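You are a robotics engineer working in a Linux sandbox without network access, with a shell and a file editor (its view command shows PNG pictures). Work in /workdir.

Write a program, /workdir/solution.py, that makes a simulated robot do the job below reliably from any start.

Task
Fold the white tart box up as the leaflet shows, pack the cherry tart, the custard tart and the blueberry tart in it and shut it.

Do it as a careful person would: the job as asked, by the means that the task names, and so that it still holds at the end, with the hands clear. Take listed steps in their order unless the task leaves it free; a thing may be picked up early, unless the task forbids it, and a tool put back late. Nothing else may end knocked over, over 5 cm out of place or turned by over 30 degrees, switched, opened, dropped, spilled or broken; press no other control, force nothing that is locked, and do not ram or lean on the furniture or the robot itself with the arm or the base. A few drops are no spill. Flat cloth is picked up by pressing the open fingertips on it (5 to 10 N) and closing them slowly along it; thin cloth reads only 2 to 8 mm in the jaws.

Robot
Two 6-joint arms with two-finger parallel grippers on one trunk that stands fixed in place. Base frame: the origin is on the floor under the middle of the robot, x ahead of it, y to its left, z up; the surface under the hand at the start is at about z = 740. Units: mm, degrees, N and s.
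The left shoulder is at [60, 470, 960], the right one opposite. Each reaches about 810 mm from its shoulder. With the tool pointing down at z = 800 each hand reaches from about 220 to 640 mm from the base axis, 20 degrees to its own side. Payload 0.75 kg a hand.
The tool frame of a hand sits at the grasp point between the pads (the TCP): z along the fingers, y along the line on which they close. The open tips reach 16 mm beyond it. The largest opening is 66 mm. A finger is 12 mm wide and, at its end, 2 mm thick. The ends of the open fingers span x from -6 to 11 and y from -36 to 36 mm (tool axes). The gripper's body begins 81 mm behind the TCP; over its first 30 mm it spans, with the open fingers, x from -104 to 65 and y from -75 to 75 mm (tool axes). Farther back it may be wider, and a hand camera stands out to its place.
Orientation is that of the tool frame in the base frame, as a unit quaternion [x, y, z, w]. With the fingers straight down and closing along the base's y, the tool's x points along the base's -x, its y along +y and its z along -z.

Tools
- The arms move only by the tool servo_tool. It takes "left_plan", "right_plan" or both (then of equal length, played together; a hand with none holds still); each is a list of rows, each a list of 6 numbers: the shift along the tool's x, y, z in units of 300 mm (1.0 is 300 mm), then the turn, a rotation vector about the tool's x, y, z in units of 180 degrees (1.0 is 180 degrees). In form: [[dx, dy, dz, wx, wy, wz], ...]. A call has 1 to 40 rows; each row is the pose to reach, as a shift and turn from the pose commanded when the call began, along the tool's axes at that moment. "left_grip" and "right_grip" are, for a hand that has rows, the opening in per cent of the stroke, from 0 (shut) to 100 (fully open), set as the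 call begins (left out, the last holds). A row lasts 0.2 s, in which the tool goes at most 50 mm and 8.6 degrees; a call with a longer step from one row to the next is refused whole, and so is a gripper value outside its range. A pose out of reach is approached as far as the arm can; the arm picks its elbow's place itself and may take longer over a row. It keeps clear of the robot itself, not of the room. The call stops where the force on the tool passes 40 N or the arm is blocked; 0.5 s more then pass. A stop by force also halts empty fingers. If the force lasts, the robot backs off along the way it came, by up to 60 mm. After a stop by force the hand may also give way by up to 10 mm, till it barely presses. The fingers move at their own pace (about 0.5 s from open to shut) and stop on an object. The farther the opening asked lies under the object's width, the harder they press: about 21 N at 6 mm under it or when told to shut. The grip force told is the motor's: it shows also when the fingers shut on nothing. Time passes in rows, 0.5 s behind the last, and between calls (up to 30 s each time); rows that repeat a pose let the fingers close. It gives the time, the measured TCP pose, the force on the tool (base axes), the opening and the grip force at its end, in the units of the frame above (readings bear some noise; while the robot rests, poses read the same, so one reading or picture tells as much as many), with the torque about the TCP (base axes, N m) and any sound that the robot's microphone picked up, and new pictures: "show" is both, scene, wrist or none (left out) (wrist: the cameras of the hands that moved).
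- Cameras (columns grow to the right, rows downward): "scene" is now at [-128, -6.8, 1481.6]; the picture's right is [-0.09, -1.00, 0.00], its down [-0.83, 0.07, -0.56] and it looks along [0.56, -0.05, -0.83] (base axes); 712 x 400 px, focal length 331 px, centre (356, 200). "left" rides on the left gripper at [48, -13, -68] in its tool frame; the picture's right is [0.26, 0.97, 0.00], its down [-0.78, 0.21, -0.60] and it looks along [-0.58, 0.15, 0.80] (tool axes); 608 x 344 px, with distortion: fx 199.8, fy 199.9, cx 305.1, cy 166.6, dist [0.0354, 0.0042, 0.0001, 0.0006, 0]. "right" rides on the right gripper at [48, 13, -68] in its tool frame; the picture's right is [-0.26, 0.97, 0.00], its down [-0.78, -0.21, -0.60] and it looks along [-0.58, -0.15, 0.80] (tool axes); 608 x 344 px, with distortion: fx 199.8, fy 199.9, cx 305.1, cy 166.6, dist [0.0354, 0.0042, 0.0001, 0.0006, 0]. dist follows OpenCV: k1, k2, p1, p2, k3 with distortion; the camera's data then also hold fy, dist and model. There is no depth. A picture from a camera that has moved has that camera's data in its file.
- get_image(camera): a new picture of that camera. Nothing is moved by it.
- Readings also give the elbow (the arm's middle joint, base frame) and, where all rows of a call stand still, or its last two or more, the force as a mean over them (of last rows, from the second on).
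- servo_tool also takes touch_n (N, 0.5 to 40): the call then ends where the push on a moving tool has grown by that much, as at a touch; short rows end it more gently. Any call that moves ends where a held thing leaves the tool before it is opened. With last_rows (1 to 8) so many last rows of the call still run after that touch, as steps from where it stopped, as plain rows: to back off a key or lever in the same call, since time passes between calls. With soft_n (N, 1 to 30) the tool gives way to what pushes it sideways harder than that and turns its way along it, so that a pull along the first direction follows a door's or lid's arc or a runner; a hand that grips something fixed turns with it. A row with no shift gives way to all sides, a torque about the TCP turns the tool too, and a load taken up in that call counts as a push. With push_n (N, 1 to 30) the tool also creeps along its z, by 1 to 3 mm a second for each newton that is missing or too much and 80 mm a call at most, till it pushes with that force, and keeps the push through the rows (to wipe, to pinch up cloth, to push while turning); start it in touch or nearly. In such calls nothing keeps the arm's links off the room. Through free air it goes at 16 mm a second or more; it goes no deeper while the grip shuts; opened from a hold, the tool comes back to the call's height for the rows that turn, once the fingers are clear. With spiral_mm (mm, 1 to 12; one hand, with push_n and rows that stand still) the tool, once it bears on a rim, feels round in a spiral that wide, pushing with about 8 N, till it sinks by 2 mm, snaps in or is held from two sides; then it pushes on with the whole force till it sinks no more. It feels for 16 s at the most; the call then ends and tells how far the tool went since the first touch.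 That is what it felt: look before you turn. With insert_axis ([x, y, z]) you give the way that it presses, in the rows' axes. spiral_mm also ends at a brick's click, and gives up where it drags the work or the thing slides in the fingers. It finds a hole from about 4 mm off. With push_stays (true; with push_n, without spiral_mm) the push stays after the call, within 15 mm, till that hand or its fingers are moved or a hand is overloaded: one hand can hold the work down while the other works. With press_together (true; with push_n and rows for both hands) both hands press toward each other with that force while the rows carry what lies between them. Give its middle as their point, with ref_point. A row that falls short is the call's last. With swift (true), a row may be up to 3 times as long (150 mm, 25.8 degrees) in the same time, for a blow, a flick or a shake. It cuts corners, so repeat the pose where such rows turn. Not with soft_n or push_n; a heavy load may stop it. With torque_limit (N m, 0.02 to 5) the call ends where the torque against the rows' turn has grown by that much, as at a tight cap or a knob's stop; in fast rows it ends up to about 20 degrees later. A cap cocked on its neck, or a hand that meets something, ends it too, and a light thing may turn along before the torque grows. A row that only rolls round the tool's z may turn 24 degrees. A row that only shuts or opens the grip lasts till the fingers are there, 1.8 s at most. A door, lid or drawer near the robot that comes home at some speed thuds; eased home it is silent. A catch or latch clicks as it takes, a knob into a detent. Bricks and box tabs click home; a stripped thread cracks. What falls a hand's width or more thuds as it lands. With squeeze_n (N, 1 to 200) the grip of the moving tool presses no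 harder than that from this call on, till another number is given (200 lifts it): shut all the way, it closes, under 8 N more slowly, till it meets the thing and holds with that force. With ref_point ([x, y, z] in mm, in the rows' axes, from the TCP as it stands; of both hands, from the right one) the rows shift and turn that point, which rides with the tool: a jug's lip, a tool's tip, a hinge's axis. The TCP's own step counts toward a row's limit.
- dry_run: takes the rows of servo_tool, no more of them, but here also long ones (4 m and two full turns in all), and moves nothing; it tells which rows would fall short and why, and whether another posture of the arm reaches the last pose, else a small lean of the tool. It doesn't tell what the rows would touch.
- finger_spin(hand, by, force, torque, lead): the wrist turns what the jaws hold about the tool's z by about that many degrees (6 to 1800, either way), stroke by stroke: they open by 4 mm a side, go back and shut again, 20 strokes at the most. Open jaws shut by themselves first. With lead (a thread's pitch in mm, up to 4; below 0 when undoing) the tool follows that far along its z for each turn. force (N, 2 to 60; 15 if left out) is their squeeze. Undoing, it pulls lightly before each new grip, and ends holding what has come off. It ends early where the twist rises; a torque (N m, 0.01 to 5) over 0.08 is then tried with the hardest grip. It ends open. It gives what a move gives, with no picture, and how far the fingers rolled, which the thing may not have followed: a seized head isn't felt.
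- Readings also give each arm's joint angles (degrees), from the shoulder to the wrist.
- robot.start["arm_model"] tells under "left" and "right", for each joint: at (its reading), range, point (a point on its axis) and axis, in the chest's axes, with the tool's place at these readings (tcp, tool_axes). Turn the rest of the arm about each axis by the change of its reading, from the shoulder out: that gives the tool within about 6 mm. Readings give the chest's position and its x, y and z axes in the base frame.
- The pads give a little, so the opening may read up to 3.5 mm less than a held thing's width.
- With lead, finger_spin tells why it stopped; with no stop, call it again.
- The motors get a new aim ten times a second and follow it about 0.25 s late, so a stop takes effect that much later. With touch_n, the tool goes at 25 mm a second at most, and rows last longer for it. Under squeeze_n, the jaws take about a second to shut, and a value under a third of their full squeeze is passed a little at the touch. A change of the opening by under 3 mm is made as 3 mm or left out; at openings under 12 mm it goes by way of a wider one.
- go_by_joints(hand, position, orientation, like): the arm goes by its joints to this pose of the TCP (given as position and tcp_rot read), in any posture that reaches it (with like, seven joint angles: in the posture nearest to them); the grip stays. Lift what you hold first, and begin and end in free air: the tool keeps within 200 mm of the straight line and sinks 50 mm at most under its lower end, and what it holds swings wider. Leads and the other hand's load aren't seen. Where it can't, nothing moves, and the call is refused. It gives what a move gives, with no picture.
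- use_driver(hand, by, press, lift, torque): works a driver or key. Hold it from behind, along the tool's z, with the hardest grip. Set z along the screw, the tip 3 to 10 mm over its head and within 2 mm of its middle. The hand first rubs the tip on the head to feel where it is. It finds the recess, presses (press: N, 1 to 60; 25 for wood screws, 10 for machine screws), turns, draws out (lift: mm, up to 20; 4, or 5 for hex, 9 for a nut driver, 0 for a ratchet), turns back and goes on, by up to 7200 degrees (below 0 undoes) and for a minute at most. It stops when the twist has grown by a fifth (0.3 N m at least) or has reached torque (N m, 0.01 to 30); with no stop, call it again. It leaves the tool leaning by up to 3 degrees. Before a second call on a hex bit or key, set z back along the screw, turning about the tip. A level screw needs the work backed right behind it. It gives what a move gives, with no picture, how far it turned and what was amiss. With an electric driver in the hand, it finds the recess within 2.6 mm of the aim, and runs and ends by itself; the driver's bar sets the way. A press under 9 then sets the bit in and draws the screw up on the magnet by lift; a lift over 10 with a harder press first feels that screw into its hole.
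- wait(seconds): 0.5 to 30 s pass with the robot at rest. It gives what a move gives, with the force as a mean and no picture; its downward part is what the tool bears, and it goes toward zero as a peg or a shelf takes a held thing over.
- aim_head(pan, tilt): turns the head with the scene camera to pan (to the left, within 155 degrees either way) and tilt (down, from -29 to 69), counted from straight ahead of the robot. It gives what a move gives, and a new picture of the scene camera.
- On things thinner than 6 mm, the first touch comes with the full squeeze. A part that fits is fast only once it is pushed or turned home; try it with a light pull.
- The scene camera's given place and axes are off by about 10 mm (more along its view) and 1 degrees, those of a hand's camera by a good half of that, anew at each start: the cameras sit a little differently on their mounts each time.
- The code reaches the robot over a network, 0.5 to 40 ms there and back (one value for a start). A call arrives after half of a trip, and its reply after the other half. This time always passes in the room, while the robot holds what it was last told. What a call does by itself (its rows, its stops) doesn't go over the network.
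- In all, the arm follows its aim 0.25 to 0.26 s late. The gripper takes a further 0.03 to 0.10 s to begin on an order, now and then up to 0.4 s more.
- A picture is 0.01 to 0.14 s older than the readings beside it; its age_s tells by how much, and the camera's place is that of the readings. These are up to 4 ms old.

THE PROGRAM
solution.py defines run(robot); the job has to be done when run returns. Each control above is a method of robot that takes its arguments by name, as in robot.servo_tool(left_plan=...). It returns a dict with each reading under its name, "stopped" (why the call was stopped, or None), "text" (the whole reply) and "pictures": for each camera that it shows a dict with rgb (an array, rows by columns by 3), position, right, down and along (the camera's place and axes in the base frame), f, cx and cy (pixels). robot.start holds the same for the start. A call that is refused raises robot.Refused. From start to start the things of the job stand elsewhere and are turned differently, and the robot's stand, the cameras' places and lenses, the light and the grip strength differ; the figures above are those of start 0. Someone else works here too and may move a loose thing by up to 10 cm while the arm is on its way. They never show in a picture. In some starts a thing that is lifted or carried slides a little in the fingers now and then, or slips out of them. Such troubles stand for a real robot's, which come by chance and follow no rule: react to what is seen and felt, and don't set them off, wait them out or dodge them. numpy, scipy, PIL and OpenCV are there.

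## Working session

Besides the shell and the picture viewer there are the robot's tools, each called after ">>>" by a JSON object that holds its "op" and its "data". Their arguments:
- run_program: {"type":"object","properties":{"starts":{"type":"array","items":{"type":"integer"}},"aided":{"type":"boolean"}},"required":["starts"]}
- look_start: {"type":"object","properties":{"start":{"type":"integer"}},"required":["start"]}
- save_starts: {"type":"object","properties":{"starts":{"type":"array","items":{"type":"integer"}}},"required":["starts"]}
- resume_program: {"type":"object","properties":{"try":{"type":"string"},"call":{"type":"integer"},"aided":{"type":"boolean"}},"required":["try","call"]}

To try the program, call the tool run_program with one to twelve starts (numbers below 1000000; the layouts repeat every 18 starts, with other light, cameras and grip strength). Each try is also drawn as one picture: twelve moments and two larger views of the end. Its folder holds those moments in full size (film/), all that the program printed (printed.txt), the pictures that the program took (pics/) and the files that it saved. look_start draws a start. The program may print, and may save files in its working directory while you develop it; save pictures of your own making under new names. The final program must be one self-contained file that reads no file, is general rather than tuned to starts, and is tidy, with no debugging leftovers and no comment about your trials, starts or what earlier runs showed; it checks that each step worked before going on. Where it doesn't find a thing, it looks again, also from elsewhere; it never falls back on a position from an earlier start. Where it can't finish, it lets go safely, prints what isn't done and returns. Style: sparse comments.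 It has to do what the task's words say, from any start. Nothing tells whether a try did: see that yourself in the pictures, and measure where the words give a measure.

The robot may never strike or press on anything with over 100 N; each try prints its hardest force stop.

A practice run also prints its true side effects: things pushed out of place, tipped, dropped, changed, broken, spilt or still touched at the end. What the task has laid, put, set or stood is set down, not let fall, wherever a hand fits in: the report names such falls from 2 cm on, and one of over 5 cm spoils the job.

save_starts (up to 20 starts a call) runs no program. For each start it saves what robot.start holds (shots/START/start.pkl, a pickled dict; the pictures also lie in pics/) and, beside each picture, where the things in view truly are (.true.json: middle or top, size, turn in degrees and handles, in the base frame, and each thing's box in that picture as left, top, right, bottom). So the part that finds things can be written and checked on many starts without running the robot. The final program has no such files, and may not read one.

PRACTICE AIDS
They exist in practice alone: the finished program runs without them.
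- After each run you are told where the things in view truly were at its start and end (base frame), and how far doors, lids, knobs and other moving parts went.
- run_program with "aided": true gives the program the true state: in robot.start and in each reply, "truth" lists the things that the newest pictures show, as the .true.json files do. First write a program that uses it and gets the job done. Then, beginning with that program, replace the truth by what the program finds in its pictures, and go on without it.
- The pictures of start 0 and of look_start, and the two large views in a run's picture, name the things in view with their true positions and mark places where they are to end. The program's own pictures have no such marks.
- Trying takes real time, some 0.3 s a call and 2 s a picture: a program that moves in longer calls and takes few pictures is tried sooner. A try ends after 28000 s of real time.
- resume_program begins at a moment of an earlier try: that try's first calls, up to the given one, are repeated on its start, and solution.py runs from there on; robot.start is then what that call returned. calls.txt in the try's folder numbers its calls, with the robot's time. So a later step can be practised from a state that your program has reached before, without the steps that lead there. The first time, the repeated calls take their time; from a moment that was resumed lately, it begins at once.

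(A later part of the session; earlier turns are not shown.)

```bash
cd /workdir; cat src/c_see.py
```

```text
# ---------------------------------------------------------------- pictures

def told_pose(picture):
    u, _, vt = np.linalg.svd(np.c_[picture['right'], picture['down'], picture['along']])
    return pose(u @ vt, picture['position'])


def nudge(x):
    return pose(rotv(x[3:]), x[:3])


def disc(radius):
    return cv2.getStructuringElement(cv2.MORPH_ELLIPSE, (2 * radius + 1,) * 2)


class View:
    """A picture and the pose of its camera, which is known within `slack` (mm, degrees)."""

    def __init__(self, picture, camera, slack):
        self.lens, self.camera, self.slack = picture, camera, np.repeat(slack, 3)
        rgb = cv2.GaussianBlur(np.float32(picture['rgb']), (0, 0), .6)
        total = rgb.sum(2) + 10
        tint, green = (rgb[..., 2] - rgb[..., 0]) / total, rgb[..., 1] / total - 1 / 3
        pale = (abs(tint + .025) < .07) & (abs(green) < .025)
        level = np.percentile(np.append(total[pale], 500), 93)
        self.rgb = rgb / np.median(np.vstack([rgb[pale & (total > .85 * level)], [level / 3] * 3]), 0)
        light = self.rgb.mean(2)
        self.tint = (self.rgb[..., 2] - self.rgb[..., 0]) / (3 * light + .05)
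        self.table = (self.tint > .07) & (light > .2)
        dark = np.uint8((light < .42) & ~self.table)
        size = 1 if picture['f'] > 220 else 3
        self.hidden = cv2.dilate(cv2.morphologyEx(dark, cv2.MORPH_OPEN, disc(size)), disc(2)) > 0
        self.card = (light > .42) & (abs(self.tint) < .06)

    def project(self, P):
        Q, lens = tf(inv(self.camera), P), self.lens
        x, y = np.moveaxis(Q[..., :2] / np.maximum(Q[..., 2:], 1), -1, 0)
        k1, k2, p1, p2, k3 = lens.get('dist', np.zeros(5))
        r2 = np.minimum(x * x + y * y, 9)
        d = 1 + r2 * (k1 + r2 * (k2 + r2 * k3))
        x, y = x * d + 2 * p1 * x * y + p2 * (r2 + 2 * x * x), y * d + p1 * (r2 + 2 * y * y) + 2 * p2 * x * y
        return np.stack([lens['f'] * x + lens['cx'], lens.get('fy', lens['f']) * y + lens['cy']], -1) - .5

    def sample(self, image, u, outside=0):
        return map_coordinates(np.float32(image), [u[..., 1], u[..., 0]], order=1, cval=outside)

    def overhead(self, image, grid, z=CARD):
        """An image redrawn as seen from above, for things at height z."""
        u = np.float32(self.project(np.dstack([grid.points, np.full(grid.shape, TABLE + z)])))
        return cv2.remap(np.float32(image), u[..., 0], u[..., 1], cv2.INTER_LINEAR)


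class Grid:
    """Square cells on the table."""

    def __init__(self, centre, half, cell):
        steps = np.arange(-int(half / cell), int(half / cell) + 1) * cell
        self.points = np.stack(np.meshgrid(steps, steps), -1) + np.asarray(centre, float)[:2]
        self.shape, self.cell = self.points.shape[:2], cell

    def index(self, P):
        return (np.asarray(P)[..., :2] - self.points[0, 0]) / self.cell

    def paint(self, polygons):
        mask = np.zeros(self.shape, np.uint8)
        for P in polygons:
            cv2.fillPoly(mask, [np.int32(self.index(P) * 16)], 1, shift=4)
        return mask

    def distance(self, mask):
        """How far each cell lies outside a mask; negative inside."""
        outside, inside = (cv2.distanceTransform(np.uint8(m), cv2.DIST_L2, 5) for m in (mask == 0, mask > 0))
        return np.clip(outside - inside, -999, 999) * self.cell

    def read(self, field, P):
        i = self.index(np.reshape(P, (-1, np.shape(P)[-1])))
        return map_coordinates(field, [i[:, 1], i[:, 0]], order=1, mode='nearest')


# ---------------------------------------------------------------- seeing the box

def make_marks():
    """Points along all panel rims: panel, place, outward direction, and whether the rim is a cut edge."""
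    marks = []
    for i, (name, (_, _, outline)) in enumerate(PANELS.items()):
        creases = [c for n, (parent, c, _) in PANELS.items() if c is not None and name in (n, parent)]
        for a, b in zip(outline, np.roll(outline, -1, 0)):
            out = unit([a[1] - b[1], b[0] - a[0], 0]) * -np.sign(cv2.contourArea(np.float32(outline), True))
            cut = not any(abs(tf(inv(c), [[*a, 0], [*b, 0]])[:, 1]).max() < 1 for c in creases)
            n = int(norm(b - a) / 6)
            marks += [(i, *(a + (b - a) * (k + .5) / n), CARD / 2, *out, cut) for k in range(n)]
    marks = np.array(marks)
    return marks[:, 0].astype(int), marks[:, 1:4], marks[:, 4:7], marks[:, 7] > 0


def make_borders(outline):
    """Lines (a, b, c) round a panel, with a x + b y + c positive outside."""
    hull = cv2.convexHull(np.float32(outline))[:, 0]
    out = np.array([unit(d[::-1] * [1, -1]) for d in np.roll(hull, -1, 0) - hull])
    return np.c_[out, -(out * hull).sum(1)]


def hangs_on(name, crease):
    return name is not None and (name == crease or hangs_on(PANELS[name][0], crease))


MARK_PANEL, MARK_PLACE, MARK_OUT, MARK_CUT = make_marks()
BORDERS = [make_borders(p[2]) for p in PANELS.values()]
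MOVES = np.array([[hangs_on(name, crease) for crease in CREASES] for name in PANELS])


def first_hit(frames, eye, P, own):
    """How far beyond P the rays from the eye first meet a panel other than their own."""
    ray = P - eye
    length, hit = norm(ray, axis=1), np.full(len(P), np.inf)
    for i, (F, border) in enumerate(zip(frames, BORDERS)):
        e, d = tf(inv(F), eye), ray @ F[:3, :3]
        t = (CARD / 2 - e[2]) / (d[:, 2] + 1e-9)
        inside = ((e[:2] + t[:, None] * d[:, :2]) @ border[:, :2].T + border[:, 2]).max(1) < .5
        hit = np.where(inside & (t > 0) & (own != i), np.minimum(hit, (t - 1) * length), hit)
    return hit


class Edges:
    """The rims that a view should show of a box, and how much of an edge there is at offsets across them."""

    def __init__(self, view, box, reach):
        frames, eye = np.array(list(box.frames().values())), view.camera[:3, 3]
        F = frames[MARK_PANEL]
        middle = np.einsum('nij,nj->ni', F[:, :3, :3], MARK_PLACE) + F[:, :3, 3]
        out = np.einsum('nij,nj->ni', F[:, :3, :3], MARK_OUT)
        face = F[:, :3, 2] * np.sign(((eye - middle) * F[:, :3, 2]).sum(1))[:, None] * CARD / 2
        P = middle + face
        u = view.project(P)
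        slope = np.stack([view.project(P + d) - u for d in np.eye(3)], 1)
        along = np.einsum('ni,nij->nj', np.cross(out, face), slope)
        across = along[:, ::-1] * [1, -1] / (norm(along, axis=1, keepdims=True) + 1e-9)
        across *= np.sign(np.einsum('ni,nij,nj->n', out, slope, across))[:, None]
        slope = np.einsum('nij,nj->ni', slope, across)
        scale = norm(slope, axis=1) + 1e-9
        cut = np.maximum(-2 * (face * slope).sum(1), 0) * MARK_CUT
        way = slope / scale[:, None] ** 2
        behind = first_hit(frames, eye, P + way * (cut + 2)[:, None], MARK_PANEL)
        on_card = behind < np.inf
        seen = ((first_hit(frames, eye, P, MARK_PANEL) > -4) & (MARK_CUT | ~on_card) & (behind > 7)
                & (tf(inv(view.camera), P)[:, 2] > 30) & (view.sample(view.hidden, u, 1) < .5))
        self.panel, self.points, self.slope = MARK_PANEL[seen], P[seen], slope[seen]
        self.weight = np.minimum(norm(along, axis=1)[seen], 1) ** .5
        self.offsets = np.arange(-reach, reach + .1, .5)
        u, across, cut, on_card = u[seen, None], across[seen, None], cut[seen, None], on_card[seen, None]

        def at(image, offset, outside=0):
            return view.sample(image, u + across * (self.offsets + offset)[..., None], outside)

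        red = view.rgb[..., 0]
        step = at(red, -1) - at(red, 1)
        line = np.minimum(at(red, -1.5), at(red, cut + 1.5)) - at(red, cut / 2)
        clear = (at(view.hidden, -1, 1) + at(view.hidden, cut + 1, 1) < .5) * (1 - at(view.table, -2.5))
        self.strength = clear * np.where(on_card, np.where(cut > .4, line / .12, abs(step) / .12),
                                         step / .25 * at(view.table, cut + 2.5))
        self.outline = ~on_card[:, 0]
        self.astray = at(view.table, -2.5)[:, len(self.offsets) // 2]
        self.spills = at(view.card, cut + 2.5)[:, len(self.offsets) // 2] * self.outline

    def score(self):
        return self.weight @ (np.clip(self.strength.max(1), 0, 1) - .3 - .7 * self.astray - .4 * self.spills)

    def nearest(self):
        """The offset of the best edge across each rim point, and the weight that it deserves."""
        s, rows = self.strength, np.arange(len(self.points))
        k = (np.minimum(s, 1 + s / 4) * (1 - .4 * (self.offsets / self.offsets[-1]) ** 2))[:, 1:-1].argmax(1) + 1
        before, peak, after = s[rows, k - 1], s[rows, k], s[rows, k + 1]
        offset = self.offsets[k] + np.clip(.25 * (before - after) / np.minimum(before - 2 * peak + after, -1e-6),
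                                           -.5, .5)
        good = (peak > .35) & (np.minimum(before, after) > .4 * peak)
        return offset, good * np.minimum(peak, 1) * self.weight * np.where(self.outline, 1, .6)


def fit(box, views, slack, reaches=(4, 3, 2, 2)):
    """Move the box, its creases and the cameras, each within its slack, until the rims lie on the pictures' edges.
    Gives what the pictures tell about these (an information matrix), and the share of the rims that were found."""
    slack = np.concatenate([slack] + [view.slack for view in views])
    moved, first = np.zeros(len(slack)), 3 + len(CREASES)
    for reach in reaches:
        rows, offsets, weights, expected = [], [], [], 1e-9
        creases = np.array([box.crease(name) for name in CREASES])
        for i, view in enumerate(views):
            edges = Edges(view, box, reach)
            g, P, C = edges.slope, edges.points, view.camera
            J = np.zeros((len(P), len(slack)))
            J[:, :2], J[:, 2] = g[:, :2], rad(np.cross(P - box.base[:3, 3], g)[:, 2])
            turns = np.cross(creases[:, :3, 0], P[:, None] - creases[:, :3, 3])
            J[:, 3:first] = rad((turns * g[:, None]).sum(2)) * MOVES[edges.panel]
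            J[:, first + 6 * i:first + 6 * i + 6] = -np.c_[g @ C[:3, :3], rad(np.cross(P - C[:3, 3], g) @ C[:3, :3])]
            offset, weight = edges.nearest()
            rows.append(J), offsets.append(offset), weights.append(weight)
            expected += (edges.weight * np.where(edges.outline, 1, .6)).sum()
        J, offsets, weights = np.vstack(rows), np.concatenate(offsets), np.concatenate(weights)
        x = np.zeros(len(slack))
        for spread in np.geomspace(reach / 2, max(.6, reach / 6), 5):
            w = weights / (1 + ((offsets - J @ x) / spread) ** 2) / max(1, reach / 4) ** 2
            told = J.T @ (J * w[:, None])
            x = np.linalg.solve(told + np.diag(slack ** -2.), J.T @ (w * offsets) - moved / slack ** 2)
        moved += x
        box.base = shift(x[0], x[1], 0) @ box.base @ pose(rz(x[2]))
        for name, turn in zip(CREASES, x[3:]):
            box.angle[name] += turn
        for view, change in zip(views, x[first:].reshape(-1, 6)):
            view.camera = view.camera @ nudge(change)
    return told, weights @ (abs(offsets - J @ x) < 1) / expected


def scan(box, views, guesses):
    """Set some creases to the guess that suits the pictures best."""
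    def score(guess):
        shape = Box(box.base, {**box.angle, **guess})
        return sum(Edges(view, shape, 1 if view.lens['f'] > 220 else 2.5).score() for view in views)

    box.angle.update(max(guesses, key=score))


def search(box, view, radius, turns):
    """The pose, within a radius and some turns, at which the box's silhouette suits the picture best."""
    cell, eye, start = 4, view.camera[:3, 3], box.base
    near, wide = Grid(start[:3, 3], 440, cell), Grid(start[:3, 3], 440 + radius, cell)
    contrast = view.overhead(1. * view.card - view.table, wide)
    found = []
    for turn in turns:
        box.base = start @ pose(rz(turn))
        shadows = [eye + (P - eye) * (eye[2] - TABLE - CARD) / np.maximum(eye[2] - P[:, 2:], 30)
                   for P in box.corners()]
        distance = near.distance(near.paint(shadows))
        match = cv2.matchTemplate(contrast, np.float32(-np.sign(distance) * (abs(distance) < 22)), cv2.TM_CCORR)
        _, best, _, place_ = cv2.minMaxLoc(match)
        found.append((best, turn, *(np.array(place_) - len(match) // 2) * cell))
    box.base = start
    _, turn, x, y = max(found)
    return shift(x, y, 0) @ start @ pose(rz(turn))


# ---------------------------------------------------------------- seeing the table and the tarts

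TARTS = ('cherry', 'custard', 'blueberry')
TART_RADIUS, TART_TOP = 26.5, 17.5
TART_RIM = np.array([[23 * cos(a), 23 * sin(a), 18] for a in range(0, 360, 30)])


class Room:
    """The table top and what stands on it besides the things of the job."""

    def __init__(self):
        self.grid = Grid((500, 50), 800, 5)
        self.outline = np.zeros((0, 2))
        self.obstacle = np.full(self.grid.shape, 999.)

    def add(self, view, box):
        grid = self.grid
        seen = lambda image: np.uint8(view.overhead(image, grid, 0) > .5) * (grid.points[..., 0] > 235)
        blank = grid.distance(grid.paint(box.corners()))
        blue = cv2.morphologyEx(seen(view.table), cv2.MORPH_OPEN, disc(3))
        labels = cv2.connectedComponents(np.uint8(blue | (blank < 25)))[1]
        joined = (labels == labels.flat[blank.argmin()]) & (blue > 0)
        self.outline = cv2.convexHull(np.float32(np.vstack([grid.points[joined], box.base[:2, 3], self.outline])))[:, 0]
        top = grid.paint([self.outline])
        other = cv2.morphologyEx(top * (blank > 12) * seen(~view.table & ~view.hidden), cv2.MORPH_CLOSE, disc(1))
        self.edge = -grid.distance(top)
        self.obstacle = np.minimum(self.obstacle, grid.distance(cv2.morphologyEx(other, cv2.MORPH_OPEN, disc(8))))

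    def support(self, P):
        """How far the outermost of some points is from the table's edge."""
        return self.grid.read(self.edge, P).min()

    def gap(self, P):
        """How near some points come to the leaflet, which leans back from its foot."""
        height = np.reshape(P, (-1, 3))[:, 2] - TABLE
        return np.maximum(self.grid.read(self.obstacle, P) + .4 * height, height - 280).min()


def find_tarts(view, grid, floor=0):
    """Rings of crust, the clearest first: (how clear, centre, colour of the filling)."""
    warm = np.clip(-view.tint / .2, 0, 1) * (view.rgb[..., 0] > .25)
    warm, rgb = (view.overhead(image, grid, floor + TART_TOP) for image in (warm, view.rgb))
    r = norm(Grid((0, 0), 42, grid.cell).points, axis=2)
    rim, around = (np.clip(1 - abs(r - middle) / 5, 0, 1) for middle in (TART_RADIUS - 3, TART_RADIUS + 6))
    match = cv2.filter2D(warm, -1, rim / rim.sum() - around / around.sum(), borderType=cv2.BORDER_CONSTANT)
    found = []
    for i in np.argwhere((match > .17) & (match == cv2.dilate(match, disc(int(30 / grid.cell))))):
        away = norm(grid.points - grid.points[tuple(i)], axis=2)
        top = np.clip(match - .85 * match[tuple(i)], 0, 1) * (away < 8)
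        found.append((match[tuple(i)], np.tensordot(top, grid.points) / top.sum(), np.median(rgb[away < 15], 0)))
    return sorted(found, key=lambda tart: -tart[0])


def kind_of(colour):
    _, green, blue = colour / colour.sum()
    return 'blueberry' if blue > .31 else 'custard' if green > .31 else 'cherry'


# ---------------------------------------------------------------- calibration

class Calibration:
    """Where the arms and cameras truly are, reckoned from their sights of the box."""
    ARM = np.r_[2, .7, .7, 3, 2, 2, [.2] * 6, 3.5, 3.5, 6, [.5] * 3]
    HEAD = np.array([10, 10, 18, 1, 1, 1.])

    def __init__(self, arms, start):
        self.arms, self.head = arms, np.zeros(6)
        self.mounts = {hand: inv(read_pose(start, hand)) @ told_pose(start['pictures'][hand]) for hand in arms}
        self.places, self.sights = [], []

    def joints(self, name, picture):
        return told_pose(picture) if name == 'scene' else ik(name, told_pose(picture) @ inv(self.mounts[name]))

    def camera(self, name, joints):
        if name == 'scene':
            return joints @ nudge(self.head)
        arm = self.arms[name]
        return fk(name, joints + arm.error(joints)) @ self.mounts[name] @ nudge(arm.cal[12:])

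    def add(self, name, view, box, told):
        doubt = np.linalg.inv(told + np.diag(np.r_[[1e6] * 3, box.slack() ** -2., [1e-4] * 3, [1e-2] * 3]))[-6:, -6:]
        doubt += np.diag(np.repeat([.5, .12] if name in self.arms else [.3, .02], 3) ** 2)
        self.sights.append((name, self.joints(name, view.lens), len(self.places) - 1, inv(view.camera) @ box.base,
                            np.linalg.cholesky(np.linalg.inv(doubt)).T))

    def solve(self):
        spread = np.r_[self.ARM, self.ARM, self.HEAD]

        def misses(x):
            self.arms['left'].cal, self.arms['right'].cal, self.head = x[:18], x[18:36], x[36:42]
            self.places = list(x[42:].reshape(-1, 3))
            out = [x[:42] / spread]
            for name, joints, k, seen, weight in self.sights:
                D = seen @ inv(flat_pose(*self.places[k])) @ self.camera(name, joints)
                miss = weight @ np.r_[D[:3, 3], deg(cv2.Rodrigues(D[:3, :3])[0][:, 0])]
                out.append(miss / (1 + miss @ miss / 20) ** .25)
            return np.concatenate(out)

        start = np.concatenate([self.arms['left'].cal, self.arms['right'].cal, self.head, *self.places])
        misses(least_squares(misses, start, method='lm', xtol=1e-5, ftol=1e-4).x)
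```

```bash
cd /workdir; cat src/d_plan.py
```

```text
# ---------------------------------------------------------------- moving about

OPEN = 66.
PARK = {hand: place(DOWN, [300, -440 * SIGN[hand], 950]) for hand in SIGN}


def best(choices, rate):
    """The first choice with room enough, else the roomiest, and its room."""
    found = None, -np.inf
    for choice in choices:
        room = rate(choice)
        if room > found[1]:
            found = choice, room
        if room >= 0:
            break
    return found


def need(found):
    choice, room = found
    if room < -27:
        raise Failed('a hand finds no room for its work')
    return choice


class Planner(Mover):
    def __init__(self, robot):
        super().__init__(robot)
        self.box, self.room, self.tarts = None, Room(), {}
        self.alone = False

    def things(self, but):
        """Points on what stands about and is not to be touched."""
        P = [TART_RIM + [*centre, TABLE] for kind, centre in self.tarts.items() if not (kind in but or self.alone)]
        P = np.vstack(P + [[[0, 0, 1e4]]] + ([self.box.rims(but)] if self.box else []))
        return P[P[:, 2] > TABLE + 8]

    def ease(self, hand, path, width=OPEN, touching=()):
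        """How much room the tightest pose of a path leaves; under 0 it is too tight."""
        joints = [ik(hand, T) for T in path]
        if any(q is None for q in joints) or abs(np.diff(joints + joints[-1:], axis=0)).max() > 150:
            return -999
        limit = min(min((q - Q_MIN).min(), (Q_MAX - q).min(), q[4] - 8, q[2] - 20) for q in joints)
        if limit < 1:
            return limit - 100
        other = self.arm[OTHER[hand]]
        own, theirs = hand_blocks(hand, width), hand_blocks(other.hand, other.width)
        points, their_points = block_points(own), tf(other.goal, block_points(theirs))
        their_arm, things = forearm(other.hand, other.goal), self.things(touching)
        room = [4 * (limit - 7)]
        for T in path:
            back, there = inv(T), tf(T, points)
            room += [block_gap(DECK, there) - 25, norm((there - shoulder(hand))[:, :2], axis=1).min() - 95,
                     tf(T, block_points(own[:4]))[:, 2].min() - TABLE - 5,
                     2 * (block_gap(own, tf(back, things)) - 8), self.room.gap(there) - 20]
            if apart(T, other.goal)[0] < 500 and not self.alone:
                room += [block_gap(own, tf(back, their_points)) - 30, block_gap(own, tf(back, their_arm)) - 65,
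                         block_gap(theirs, tf(inv(other.goal), there)) - 30,
                         block_gap(theirs, tf(inv(other.goal), forearm(hand, T))) - 65]
        return min(room)

    def swing(self, hand, T, **options):
        """Go to T through free air, by way of the hand's own side or from higher up if need be."""
        start = self.arm[hand].goal
        home = tf(PARK[hand], TIP)

        def leg(A, B):
            a, b = ik(hand, A), ik(hand, B)
            if a is None or b is None:
                return [B]
            n = int(max(abs(b - a).max() / 7, apart(A, B)[0] / 40)) + 1
            return [place(fk(hand, q)[:3, :3], p) for q, p in
                    zip(np.linspace(a, b, n + 1)[1:], np.linspace(tf(A, TIP), tf(B, TIP), n + 1)[1:])]

        def drawn_back(A, share, up):
            p, q = tf(A, TIP), ik(hand, A)
            p = p + (home - p) * share + [0, 0, up]
            turn = deg(np.arctan2(*(p - shoulder(hand))[1::-1])) - SIGN[hand] * q[0]
            return place(rz(turn) @ A[:3, :3], p)

        if ik(hand, T) is None:
            raise Failed('a pose is out of reach')
        routes = [[]] + [[drawn_back(start, s, up), drawn_back(T, s, up)]
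                         for s, up in ((.2, 0), (.25, 20), (0, 70), (.5, 30), (1, 0), (.3, 130))]
        paths = [sum((leg(A, B) for A, B in zip([start] + route, route + [T])), []) for route in routes]
        ends = min(0, self.ease(hand, [start]), self.ease(hand, [T]))
        path = need(best(paths, lambda path: self.ease(hand, path[:-1] or path) - max(ends, -40)))
        self.go(hand, *path, step=45, turn=8, **options)

    def parked(self, hand):
        return apart(self.arm[hand].goal, PARK[hand])[0] < 5

    def park(self, hand):
        if not self.parked(hand):
            self.rise(hand, 100)
            self.swing(hand, PARK[hand], grip=OPEN, squeeze_n=200)

    def hover(self, hand, T, height=100, **options):
        self.rise(hand, height, carrying=options.get('carrying', False))
        self.swing(hand, shift(0, 0, TABLE + height - tf(T, TIP)[2]) @ T, **options)

    def retreat(self, hand):
        """Let go of whatever the hand presses or holds, back it out and park it."""
        arm = self.arm[hand]
        if arm.press:
            self.go(hand, shift(0, 0, 4) @ arm.goal, press=0, rows=3)
        if arm.grip_force > 2 and arm.width > .8:
            self.go(hand, arm.goal, grip=arm.width + 16, squeeze_n=200, hold=2, free=False)
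        if not self.parked(hand) and block_gap(hand_blocks(hand, arm.width), tf(inv(arm.goal), self.things(()))) < 30:
            backs = [arm.goal @ shift(0, 0, -far) for far in (60 + 60 * norm(arm.goal[:2, 2]), 50, 25, 0)]
            self.go(hand, best(backs, lambda T: joint_margin(hand, T) - 1)[0])
        self.park(hand)

    def clear_hands(self):
        for hand in sorted(SIGN, key=lambda hand: self.arm[hand].press):
            self.retreat(hand)


# ---------------------------------------------------------------- looking

class Looker(Planner):
    def __init__(self, robot):
        super().__init__(robot)
        self.calibration = Calibration(self.arm, robot.start)

    def view(self, name, slack=None):
        picture = self.robot.get_image(camera=name)['pictures'][name]
        camera = self.calibration.camera(name, self.calibration.joints(name, picture))
        return View(picture, camera, slack or ((.5, .04) if name == 'scene' else (.5, .15)))

    def find_blank(self):
        for pan in (0, 25, -25):
            self.robot.aim_head(pan=pan, tilt=56)
            view, box = self.view('scene', (10, 1)), Box(flat_pose(420, 80, 0))
            box.base = search(box, view, 400, range(0, 360, 5))
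            if fit(box, [view], np.r_[30, 30, 10, box.slack()], (8, 6, 4, 3, 2, 2))[1] > .5:
                self.box = box
                return self.room.add(view, box)
        raise Failed('the flat box is not found')

    def sight(self, name):
        """Add a picture of the box to the calibration, if the box is plain in it."""
        view, box = self.view(name, (15, 3)), Box(self.box.base, self.box.angle)
        view.camera = box.base @ inv(search(box, view, 70, range(-12, 13, 3))) @ view.camera
        told, share = fit(box, [view], np.r_[[.001] * 3, box.slack()], (16, 12, 8, 4, 3, 2, 2)[2 * (name == 'scene'):])
        if share > .5:
            self.calibration.add(name, view, box, told)

    def viewpoints(self, hand, count):
        """Poses that show the box to a hand's camera from postures as unlike as can be."""
        leans = [(0, 0)] + [(lean, way) for lean in (22, 42) for way in range(0, 360, 60)]
        poses = [place(rz(way) @ ry(lean) @ rz(spin - way) @ DOWN, target, [-20, 0, distance])
                 for target in tf(self.box.base, [[70, 0, 0], [-50, 0, 0], [-170, 0, 0]]) if target[0] > 290
                 for lean, way in leans for spin in range(0, 360, 45) for distance in (140, 240)]
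        poses = [T for T in poses
                 if joint_margin(hand, T) > 10 and (abs(ik(hand, T)[3:] - [0, 75, 0]) < [70, 50, 140]).all()]
        postures = np.reshape([ik(hand, T) for T in poses], (-1, 6)) * [2, 2, 2, 1.5, 2, 1]
        chosen, unlike = [], norm(postures - postures.sum(0) / max(1, len(poses)), axis=1) + 500
        while len(chosen) < count and unlike.max(initial=0) > 0:
            i = unlike.argmax()
            unlike[i] = 0
            if self.ease(hand, [shift(0, 0, -30) @ poses[i]]) >= 0:
                chosen.append(poses[i])
                unlike = np.minimum(unlike, norm(postures - postures[i], axis=1))
        return sorted(chosen, key=lambda T: ik(hand, T)[5])

    def tour(self, hand, count):
        """Lead a hand round its viewpoints, leaving out those that it can't get to."""
        for T in self.viewpoints(hand, count):
            try:
                self.swing(hand, T, grip=OPEN)
            except Failed:
                continue
            yield
        self.park(hand)

    def survey(self, count):
        """Calibrate both arms and the head on the box where it lies."""
        calibration = self.calibration
        self.clear_hands()
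        for hand in SIGN:
            for _ in range(3):
                before, start = len(calibration.sights), self.box.base
                calibration.places.append([*start[:2, 3], yaw_of(start)])
                self.sight('scene')
                for _ in self.tour(hand, count):
                    self.sight(hand)
                self.look()
                if apart(start, self.box.base, (0, 0, 0))[0] < 15 and len(calibration.sights) > before + 3:
                    break
                del calibration.sights[before:], calibration.places[-1]
            else:
                raise Failed('the %s camera does not make out the box' % hand)
            calibration.solve()
            self.box.base = flat_pose(*calibration.places[-1])
        for hand, arm in self.arm.items():
            arm.goal = arm.pose
            self.go(hand, PARK[hand])
        if len(calibration.places) == len(SIGN):
            self.room = Room()
        self.room.add(self.look()[0], self.box)

    def follow(self, start, views, guesses):
        box, cameras = Box(start, self.box.angle), [view.camera for view in views]
        fit(box, views, np.r_[10, 10, 3, box.slack() / 20], (5, 3))
        for some in guesses:
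            scan(box, views, some)
        loose = [any(name in some[0] for some in guesses) for name in CREASES]
        share = fit(box, views, np.r_[10, 10, 3, np.where(loose, 5, box.slack())], (3, 2, 2))[1]
        for view, camera in zip(views, cameras):
            view.camera = camera
        return share, box

    def look(self, *guesses):
        """Bring the model of the box up to date. Each argument lists the states that some creases may be in."""
        for attempt in range(3):
            near = [hand for hand, arm in self.arm.items() if not (self.parked(hand) or arm.press)]
            views = [self.view(name) for name in ['scene'] + near]
            found = [self.follow(self.box.base, views, guesses)]
            if found[0][0] < .55:
                found.append(self.follow(search(self.box, views[0], 150, range(-40, 41, 4)), views, guesses))
            share, box = max(found, key=lambda fitted: fitted[0])
            if share > .4:
                self.box.base, self.box.angle = box.base, box.angle
                return views
            self.clear_hands()
            for T in self.viewpoints('right', attempt):
                self.swing('right', T)
        raise Failed('the box is lost from sight')

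    def approach(self, hand, T, height=100, **options):
        """Hover over a pose in the box's frame and look again; gives that pose in the room."""
        start = self.box.base
        self.hover(hand, start @ T, height, squeeze_n=200, **options)
        above = self.arm[hand].goal
        self.look()
        if apart(start @ T, self.box.base @ T)[0] > 10 or self.arm[hand].goal is not above:
            raise Failed('the box has moved')
        return self.box.base @ T

    def spot_tarts(self, view, grid=Grid((500, 0), 540, 2.5)):
        found = {}
        for _, centre, colour in find_tarts(view, grid):
            if self.room.support(centre) > -45 and self.room.gap([*centre, TABLE]) > 0:
                found.setdefault(kind_of(colour), centre)
        return found

    def find_tarts(self):
        """Look where the tarts are, and search for those whose place isn't known."""
        self.clear_hands()
        self.tarts.update(self.spot_tarts(self.view('scene')))
        for hand in SIGN:
            if len(self.tarts) < len(TARTS):
                for _ in self.tour(hand, 5):
                    self.tarts = {**self.spot_tarts(self.view(hand)), **self.tarts}
        if len(self.tarts) < len(TARTS):
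            raise Failed('the %s tart is not found' % ' and the '.join(set(TARTS) - set(self.tarts)))
```

```bash
cd /workdir; sed -n 1,330p src/e_job.py
```

```text
# ---------------------------------------------------------------- moving the tarts and the box

PAD = TIP - [0, 0, 8]
SPOTS = [-38, -26, 0], [32, -26, 0], [0, 28, 0]
BENCH, FRONT_BENCH = (435, -15, -82), (395, -30, -80)
PLACES = [(x, y, yaw) for x in range(395, 456, 20) for y in (-45, -30, -15, 0, 20, 40, 60, 80)
          for yaw in (-88, -82, -76, -70)]
RUN_UP = np.array([[200, -25, 0], [345, -25, 0], [345, 25, 0], [200, 25, 0]])  # where the right hand comes in low


def stretch(P):
    return np.min([norm(P - shoulder(hand)[:2], axis=-1) for hand in SIGN], 0)


class Carrier(Looker):
    def see_to(self, what, done, action, guesses=(), tries=5):
        """Repeat an action until a look shows that it has worked."""
        for attempt in range(tries):
            if done():
                return
            try:
                action(attempt)
            except Failed as trouble:
                print('%s: %s' % (what, trouble))
                self.clear_hands()
            self.look(*guesses)
        if not done():
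            raise Failed('could not ' + what)

    def grasps(self, hand, kind, centre, floor):
        """For each slant and spin of the hand, its best pose for a tart at a place, and the room that it has."""
        toward = deg(np.arctan2(*(shoulder(hand)[:2] - centre)[::-1]))
        return {(slant, spin): best([flat_pose(*centre, toward + turn) @ place(ry(slant) @ DOWN @ rz(spin), [0, 0, floor + 13], PAD)
                                     for turn in sorted(range(-90, 91, 15), key=abs)],
                                    lambda T: self.ease(hand, [shift(0, 0, 68) @ T, T], OPEN - 3, [kind]))
                for slant in (8, 16, 24, 33, 42) for spin in (180, 0)}

    def ways(self, kind, start):
        """A function that gives, for a goal, the hand and its two poses to take a tart there, and their room."""
        picks = {hand: self.grasps(hand, kind, start, 0) for hand in ('right', 'left')}

        def way(goal, floor=0):
            found = [(None, -999)]
            for hand in [hand for hand in picks if max(room for _, room in picks[hand].values()) > -27]:
                puts = self.grasps(hand, kind, goal, floor)
                found += [((hand, pick, put), min(0, first, second) - (a + b + 4 * abs(a - b)) / 12)
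                          for (a, spin), (pick, first) in picks[hand].items()
                          for (b, same), (put, second) in puts.items() if spin == same and abs(a - b) < 11]
            return max(found, key=lambda way: way[1])
        return way

    def carry(self, kind, hand, pick, put):
        """Take a tart softly by its sides and set it down."""
        arm, start, base = self.arm[hand], tf(pick, PAD)[:2], self.box.base
        self.hover(hand, pick, 75, grip=OPEN, squeeze_n=200)
        del self.tarts[kind]
        centre = self.spot_tarts(self.view(hand), Grid(start, 110, 1.5)).get(kind, np.full(2, np.inf))
        if norm(centre - start) < 150:
            self.tarts[kind] = centre
        if norm(centre - start) > 12:
            raise Failed('the %s tart has moved' % kind)
        pick = shift(*centre - start, 0) @ pick
        self.go(hand, shift(0, 0, 26) @ pick)
        self.settle(hand)
        self.go(hand, pick, step=8)
        self.go(hand, pick, grip=0, squeeze_n=3, hold=8)
        del self.tarts[kind]
        passing = np.linspace(tf(pick, PAD), tf(put, PAD), 40)
        things = self.things(())
        height = 70 if norm(things[:, None, :2] - passing[:, :2], axis=2).min() < 45 else 30
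        try:
            self.check_held(hand, kind)
            self.hover(hand, put, height, carrying=True)
            if tf(put, PAD)[2] > TABLE + 14:
                self.box.base = self.follow(base, [self.view('scene')], ())[1].base
                if apart(base, self.box.base, (0, 0, 0))[0] > 8:
                    raise Failed('the box has moved')
            self.check_held(hand, kind)
        except Failed:
            if 30 < arm.width < 57:
                self.hover(hand, pick, height)
                self.set_down(hand, kind, pick)
            raise
        self.set_down(hand, kind, put)

    def check_held(self, hand, kind):
        if not 30 < self.arm[hand].width < 57:
            raise Failed('the %s tart is not in the fingers' % kind)

    def set_down(self, hand, kind, T):
        self.go(hand, shift(0, 0, 24) @ T, carrying=True)
        self.settle(hand)
        self.go(hand, T, step=8, carrying=True)
        self.go(hand, T, grip=OPEN - 3, squeeze_n=200, hold=2)
        self.tarts[kind] = tf(T, PAD)[:2]
        self.rise(hand, 90)

    def clearance(self, boxes):
        """How far each cell of the table is from the ground that some boxes and the work on them take up."""
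        grid = self.room.grid
        return grid.distance(grid.paint(sum([box.corners() + [tf(box.base, RUN_UP)] * int(box.angle['near front ear'] > 78 > box.angle['front'])
                                             for box in boxes], [])))

    def free_spots(self, kind, clearance):
        """Places on the table for a tart, the nearest first."""
        grid, start = self.room.grid, self.tarts[kind]
        free = ((clearance > 48) & (self.room.edge > 38) & (self.room.obstacle > 65) & (stretch(grid.points) < 655)
                & (grid.points[..., 0] > 285) & (grid.points[..., 1] < 330))
        for other in set(self.tarts) - {kind}:
            free &= norm(grid.points - self.tarts[other], axis=2) > 63
        spots = grid.points[free]
        while len(spots):
            spot = spots[(norm(spots - start, axis=1) + 2 * np.maximum(stretch(spots) - 600, 0)).argmin()]
            spots = spots[norm(spots - spot, axis=1) > 25]
            yield spot

    def packed(self, kind):
        return kind in self.tarts and abs(tf(inv(self.box.base), [*self.tarts[kind], TABLE])[:2]).max() < 58

    def clear_way(self, route):
        """Set aside the tarts that lie in the way of the box, or that its walls would put out of reach."""
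        boxes = [Box(base, self.box.angle) for base in route]
        now = self.clearance(boxes)
        sides_up = {'far side': 90, 'far front ear': -36, 'far back ear': -36, 'near side': 90}
        later = [Box(flat_pose(*BENCH), sides_up), Box(flat_pose(*FRONT_BENCH), {**sides_up, 'near front ear': 90})]
        early = self.box.angle['far side'] > 70 > self.box.angle['near side']
        remote = [kind for kind, centre in self.tarts.items() if early and stretch(centre) > 662]
        for _ in range(9):
            blocking = [kind for kind, centre in self.tarts.items()
                        if self.room.grid.read(now, centre) < 38 and not self.packed(kind)]
            if not blocking + remote:
                return
            kind = min(blocking, key=lambda kind: self.tarts[kind][1]) if blocking else remote[0]
            remote = [other for other in remote if other != kind]
            self.clear_hands()
            way = self.ways(kind, self.tarts[kind])
            spots = [spot for clearance in (self.clearance(boxes + later), now)
                     for spot in islice(self.free_spots(kind, clearance), 12)]
            try:
                self.carry(kind, *way(need(best(spots, lambda spot: way(spot)[1] + 8)))[0])
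            except Failed as trouble:
                print('set the %s tart aside: %s' % (kind, trouble))
            self.find_tarts()
        raise Failed('the tarts are in the way')

    def pack(self, kind):
        self.find_tarts()
        others = [centre for other, centre in self.tarts.items() if other != kind]
        goal = best(tf(self.box.base, SPOTS)[:, :2], lambda spot: norm(others - spot, axis=1).min() - 56)[0]
        way = self.ways(kind, self.tarts[kind])
        found = way(goal, CARD)
        if found[1] < -20:
            spots = sorted(self.free_spots(kind, self.clearance([self.box])), key=lambda spot: norm(spot - goal))
            relay, room = best(spots[:25], lambda spot: min(way(spot)[1] + 12, self.ways(kind, spot)(goal, CARD)[1] + 18))
            if room > found[1] + 18:
                found = way(relay)
        self.carry(kind, *need(found))
        self.find_tarts()

    def drag(self, route):
        """Press on the flat box with the open fingertips and draw it along."""
        hand, arm = 'left', self.arm['left']
        spots = [place(rz(spin) @ DOWN, [x, 0, CARD]) for x in (-60, 0, 50) for spin in (0, 180, 90, 270)]
        spot = need(best(spots, lambda T: self.ease(hand, [base @ T for base in route[::4]], 50)))
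        T = self.approach(hand, spot, grip=50)
        self.go(hand, shift(0, 0, 6) @ T)
        self.settle(hand)
        self.go(hand, T, press=8, rows=3)
        self.go(hand, route[-1] @ spot, step=10, turn=3)
        self.insist(hand)
        arm.goal = arm.pose
        self.go(hand, shift(0, 0, 4) @ arm.goal, press=0)
        self.rise(hand, 90)

    def slide(self, route):
        """Take the box by its far side and slide it along."""
        hand = 'left'
        side = Box(np.eye(4), self.box.angle).frames()['far side']
        grasps = [place(ry(lean) @ DOWN @ rz(spin), tf(side, [x, 108.5, CARD / 2]))
                  for lean in (0, -10, 10, -20, -30) for x in (-30, -55, 0, 30) for spin in (0, 180)]
        grasp = need(best(grasps, lambda T: min(self.ease(hand, [base @ T for base in route[::4]], 40, CREASES),
                                                self.ease(hand, [route[0] @ T], 40, ['far side']))))
        T = self.approach(hand, grasp, 90, grip=40)
        self.go(hand, T)
        self.settle(hand, 1.5)
        self.go(hand, T, grip=0, squeeze_n=16, hold=4, free=False)
        try:
            self.go(hand, *[shift(0, 0, 1.5) @ base @ grasp for base in route[1:]], step=15, turn=4)
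            self.settle(hand, 2)
        finally:
            self.box.base = min(route, key=lambda base: sum(apart(base @ grasp, self.arm[hand].pose)))
        self.go(hand, route[-1] @ grasp, grip=30, hold=2, free=False)
        self.rise(hand, 90)

    def route(self, goal):
        """Poses of the box on its way to a goal, near the robot and clear of the leaflet."""
        start = self.box.base
        turn = wrap(yaw_of(goal) - yaw_of(start))
        routes = [[flat_pose(*(start + (goal - start) * t)[:2, 3] - [dip * sin(180 * t), 0], yaw_of(start) + turn * t ** power)
                   for t in np.linspace(0, 1, 17)] for dip in abs(turn) * np.array([1.4, .7, 0]) for power in (.6, 1, 2, 4)]
        return best(routes, lambda route: min(min(self.gap_at(base), self.room.support(base[:2, 3]) - 55,
                                                  base[0, 3] - min(335, start[0, 3])) for base in route[2:]))[0]

    def gap_at(self, base):
        return self.room.gap(Box(base, self.box.angle).rims()) - 18

    def room_at(self, base, rooms):
        """The least of the rooms that a step would have with the box elsewhere, and no tart or other hand about."""
        box, least = self.box, self.room.support(base[:2, 3]) - 50
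        self.box, self.alone = Box(base, box.angle), True
        for room in rooms():
            least = min(least, room)
            if least < -40:
                break
        self.box, self.alone = box, False
        return least

    def bring(self, rooms, bench=BENCH):
        """Get the box to where a step has room, and the tarts out of its way."""
        for _ in range(4):
            start, flat = self.box.base, self.box.angle['far side'] < 70
            here = self.room_at(start, rooms)
            if here > -8:
                break
            self.find_tarts()
            if flat:
                shifts = [(x, y) for x in range(-120, 121, 20) for y in range(-160, 161, 20)]
                places = [shift(*d, 0) @ start for d in sorted(shifts, key=norm)]
            else:
                places = [flat_pose(*p) for p in sorted(PLACES, key=lambda p: norm(np.subtract(p, bench) * [1, 1, 3]))]
            goal, there = best([base for base in places if self.gap_at(base) > 0], lambda base: self.room_at(base, rooms) - 4)
            if there < here + 2:
                break
            route = self.route(goal)
            self.clear_way(route)
            self.drag(route) if flat else self.slide(route)
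            self.look()
        self.clear_way([self.box.base])


# ---------------------------------------------------------------- folding

def fingertip(side, width=OPEN):
    return TIP + [0, side * width / 2, 0]


class Stance:
    """Poses of a hand that rolls about its inner fingertip, which stands just behind a crease."""

    def __init__(self, box, name, along, flip, lean, inset):
        self.box, self.name, self.flip = box, name, flip
        self.foot = np.array([along, -inset, 0.])
        self.R = ry(lean) @ DOWN @ rz(90 - 90 * flip)
        self.floor = CARD

    def frame(self):
        return self.box.crease(self.name) @ shift(0, 0, -CARD / 2)

    def at(self, width):
        return fingertip(-self.flip, width)

    def pose(self, roll, width, height=CARD):
        return self.frame() @ place(rx(roll) @ self.R, self.foot + [0, 0, height + self.floor - CARD], self.at(width))

    def settle_on(self, T, width):
        """Take the place where the fingertip has come to stand; gives the hand's roll there."""
        p = tf(inv(self.frame()) @ T, self.at(width))
        self.foot[:2], self.floor = p[:2], p[2]
        return deg(np.arcsin(self.flip * T[2, 1]))


STANDS = {'far side': (-45, -65, -15, 15, 45, 65), 'near side': (45, 65, 25, 0, -25, -50), 'far wing': (0, 30),
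          'near wing': (0, -30), 'flap': (0, 30, -30), 'top': (0, -25, 25, -50, 50)}
FRONT_LOCKED = {'front': 90., 'top': 81., 'inner': 98.}
FRONT_STATES = [FRONT_LOCKED] + [{'front': a, 'top': 1.1 * a, 'inner': b} for a in range(0, 61, 6) for b in (18, 36, 54)]


class Folder(Carrier):
    def stance(self, hand, name, inset, rolls):
        """How the hand best stands astride a crease, one fingertip `inset` behind it, and the room that it has."""
        def room(stance):
            outer = tf(stance.pose(0, OPEN), fingertip(stance.flip))
            poses = [stance.pose(0, OPEN, 90)] + [stance.pose(roll, width) for roll, width in rolls]
            return min(2 * (self.room.support(outer) - 16), self.ease(hand, poses, OPEN, (name, 'inner')))

        return best([Stance(self.box, name, along, flip, lean, inset)
                     for lean in (0, 6, -6, 12, -12) for along in STANDS[name] for flip in (1, -1)], room)

    def lifting_stance(self, hand, name):
        reach, angle = (57.7, 40) if name == 'top' else (length_of(name), 53)
        return self.stance(hand, name, min(11, 62 - reach), [(-4, OPEN), (angle / 2, 60), (angle, 60)]), reach, angle

    def stand(self, hand, stance, roll, width, force):
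        self.approach(hand, inv(self.box.base) @ stance.pose(roll, width), 90, grip=width)
        self.go(hand, stance.pose(roll, width, 30), stance.pose(roll, width, 8), step=10)
        self.settle(hand)
        self.go(hand, stance.pose(roll, width, 3.5), press=force, rows=4, at=stance.at(width * .6))

    def roll_to(self, hand, stance, roll, width, brace=0, press=20, **options):
        """Roll about the pressed inner fingertip; brace takes part of the jaws' pull off that fingertip."""
        self.go(hand, stance.pose(roll, width), press=press, at=stance.at(width),
                push=-brace * stance.frame()[:2, 1], turn=4, rows=2, **options)

    def drop_edge(self, hand, stance):
        arm = self.arm[hand]
        roll = stance.settle_on(arm.pose, arm.width)
        widths = np.linspace(arm.width, OPEN, 2 + int((OPEN - arm.width) / 9))[1:]
        self.roll_to(hand, stance, roll, arm.width, press=12)
        for roll, width in [(roll, w) for w in widths] + [(3, OPEN)]:
            self.roll_to(hand, stance, roll, width, press=10, grip=width)
        self.go(hand, stance.pose(3, OPEN, 10), press=0, rows=2)
        self.go(hand, stance.pose(0, OPEN, 80))

    def lift_edge(self, hand, name, squeeze):
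        """Raise a panel off the table: one fingertip pins the card behind the crease, the other presses on the
        panel's edge from outside and lifts it as the hand rolls."""
        arm, (found, reach, angle) = self.arm[hand], self.lifting_stance(hand, name)
        stance = need(found)
        width = reach - stance.foot[1] + 4
        self.stand(hand, stance, -4, width, 14)
        level = stance.settle_on(arm.pose, arm.width)
        heights = lambda: tf(arm.pose, [fingertip(stance.flip, arm.width), stance.at(arm.width)])[:, 2]
        ground, inner = heights()
        # Shift the load to the inner fingertip until the outer one barely touches the table.
        for level in level + np.arange(1, 8) * .45:
            self.roll_to(hand, stance, level, width)
            before, (outer, inner) = inner, heights()
            ground = min(ground, outer)
```

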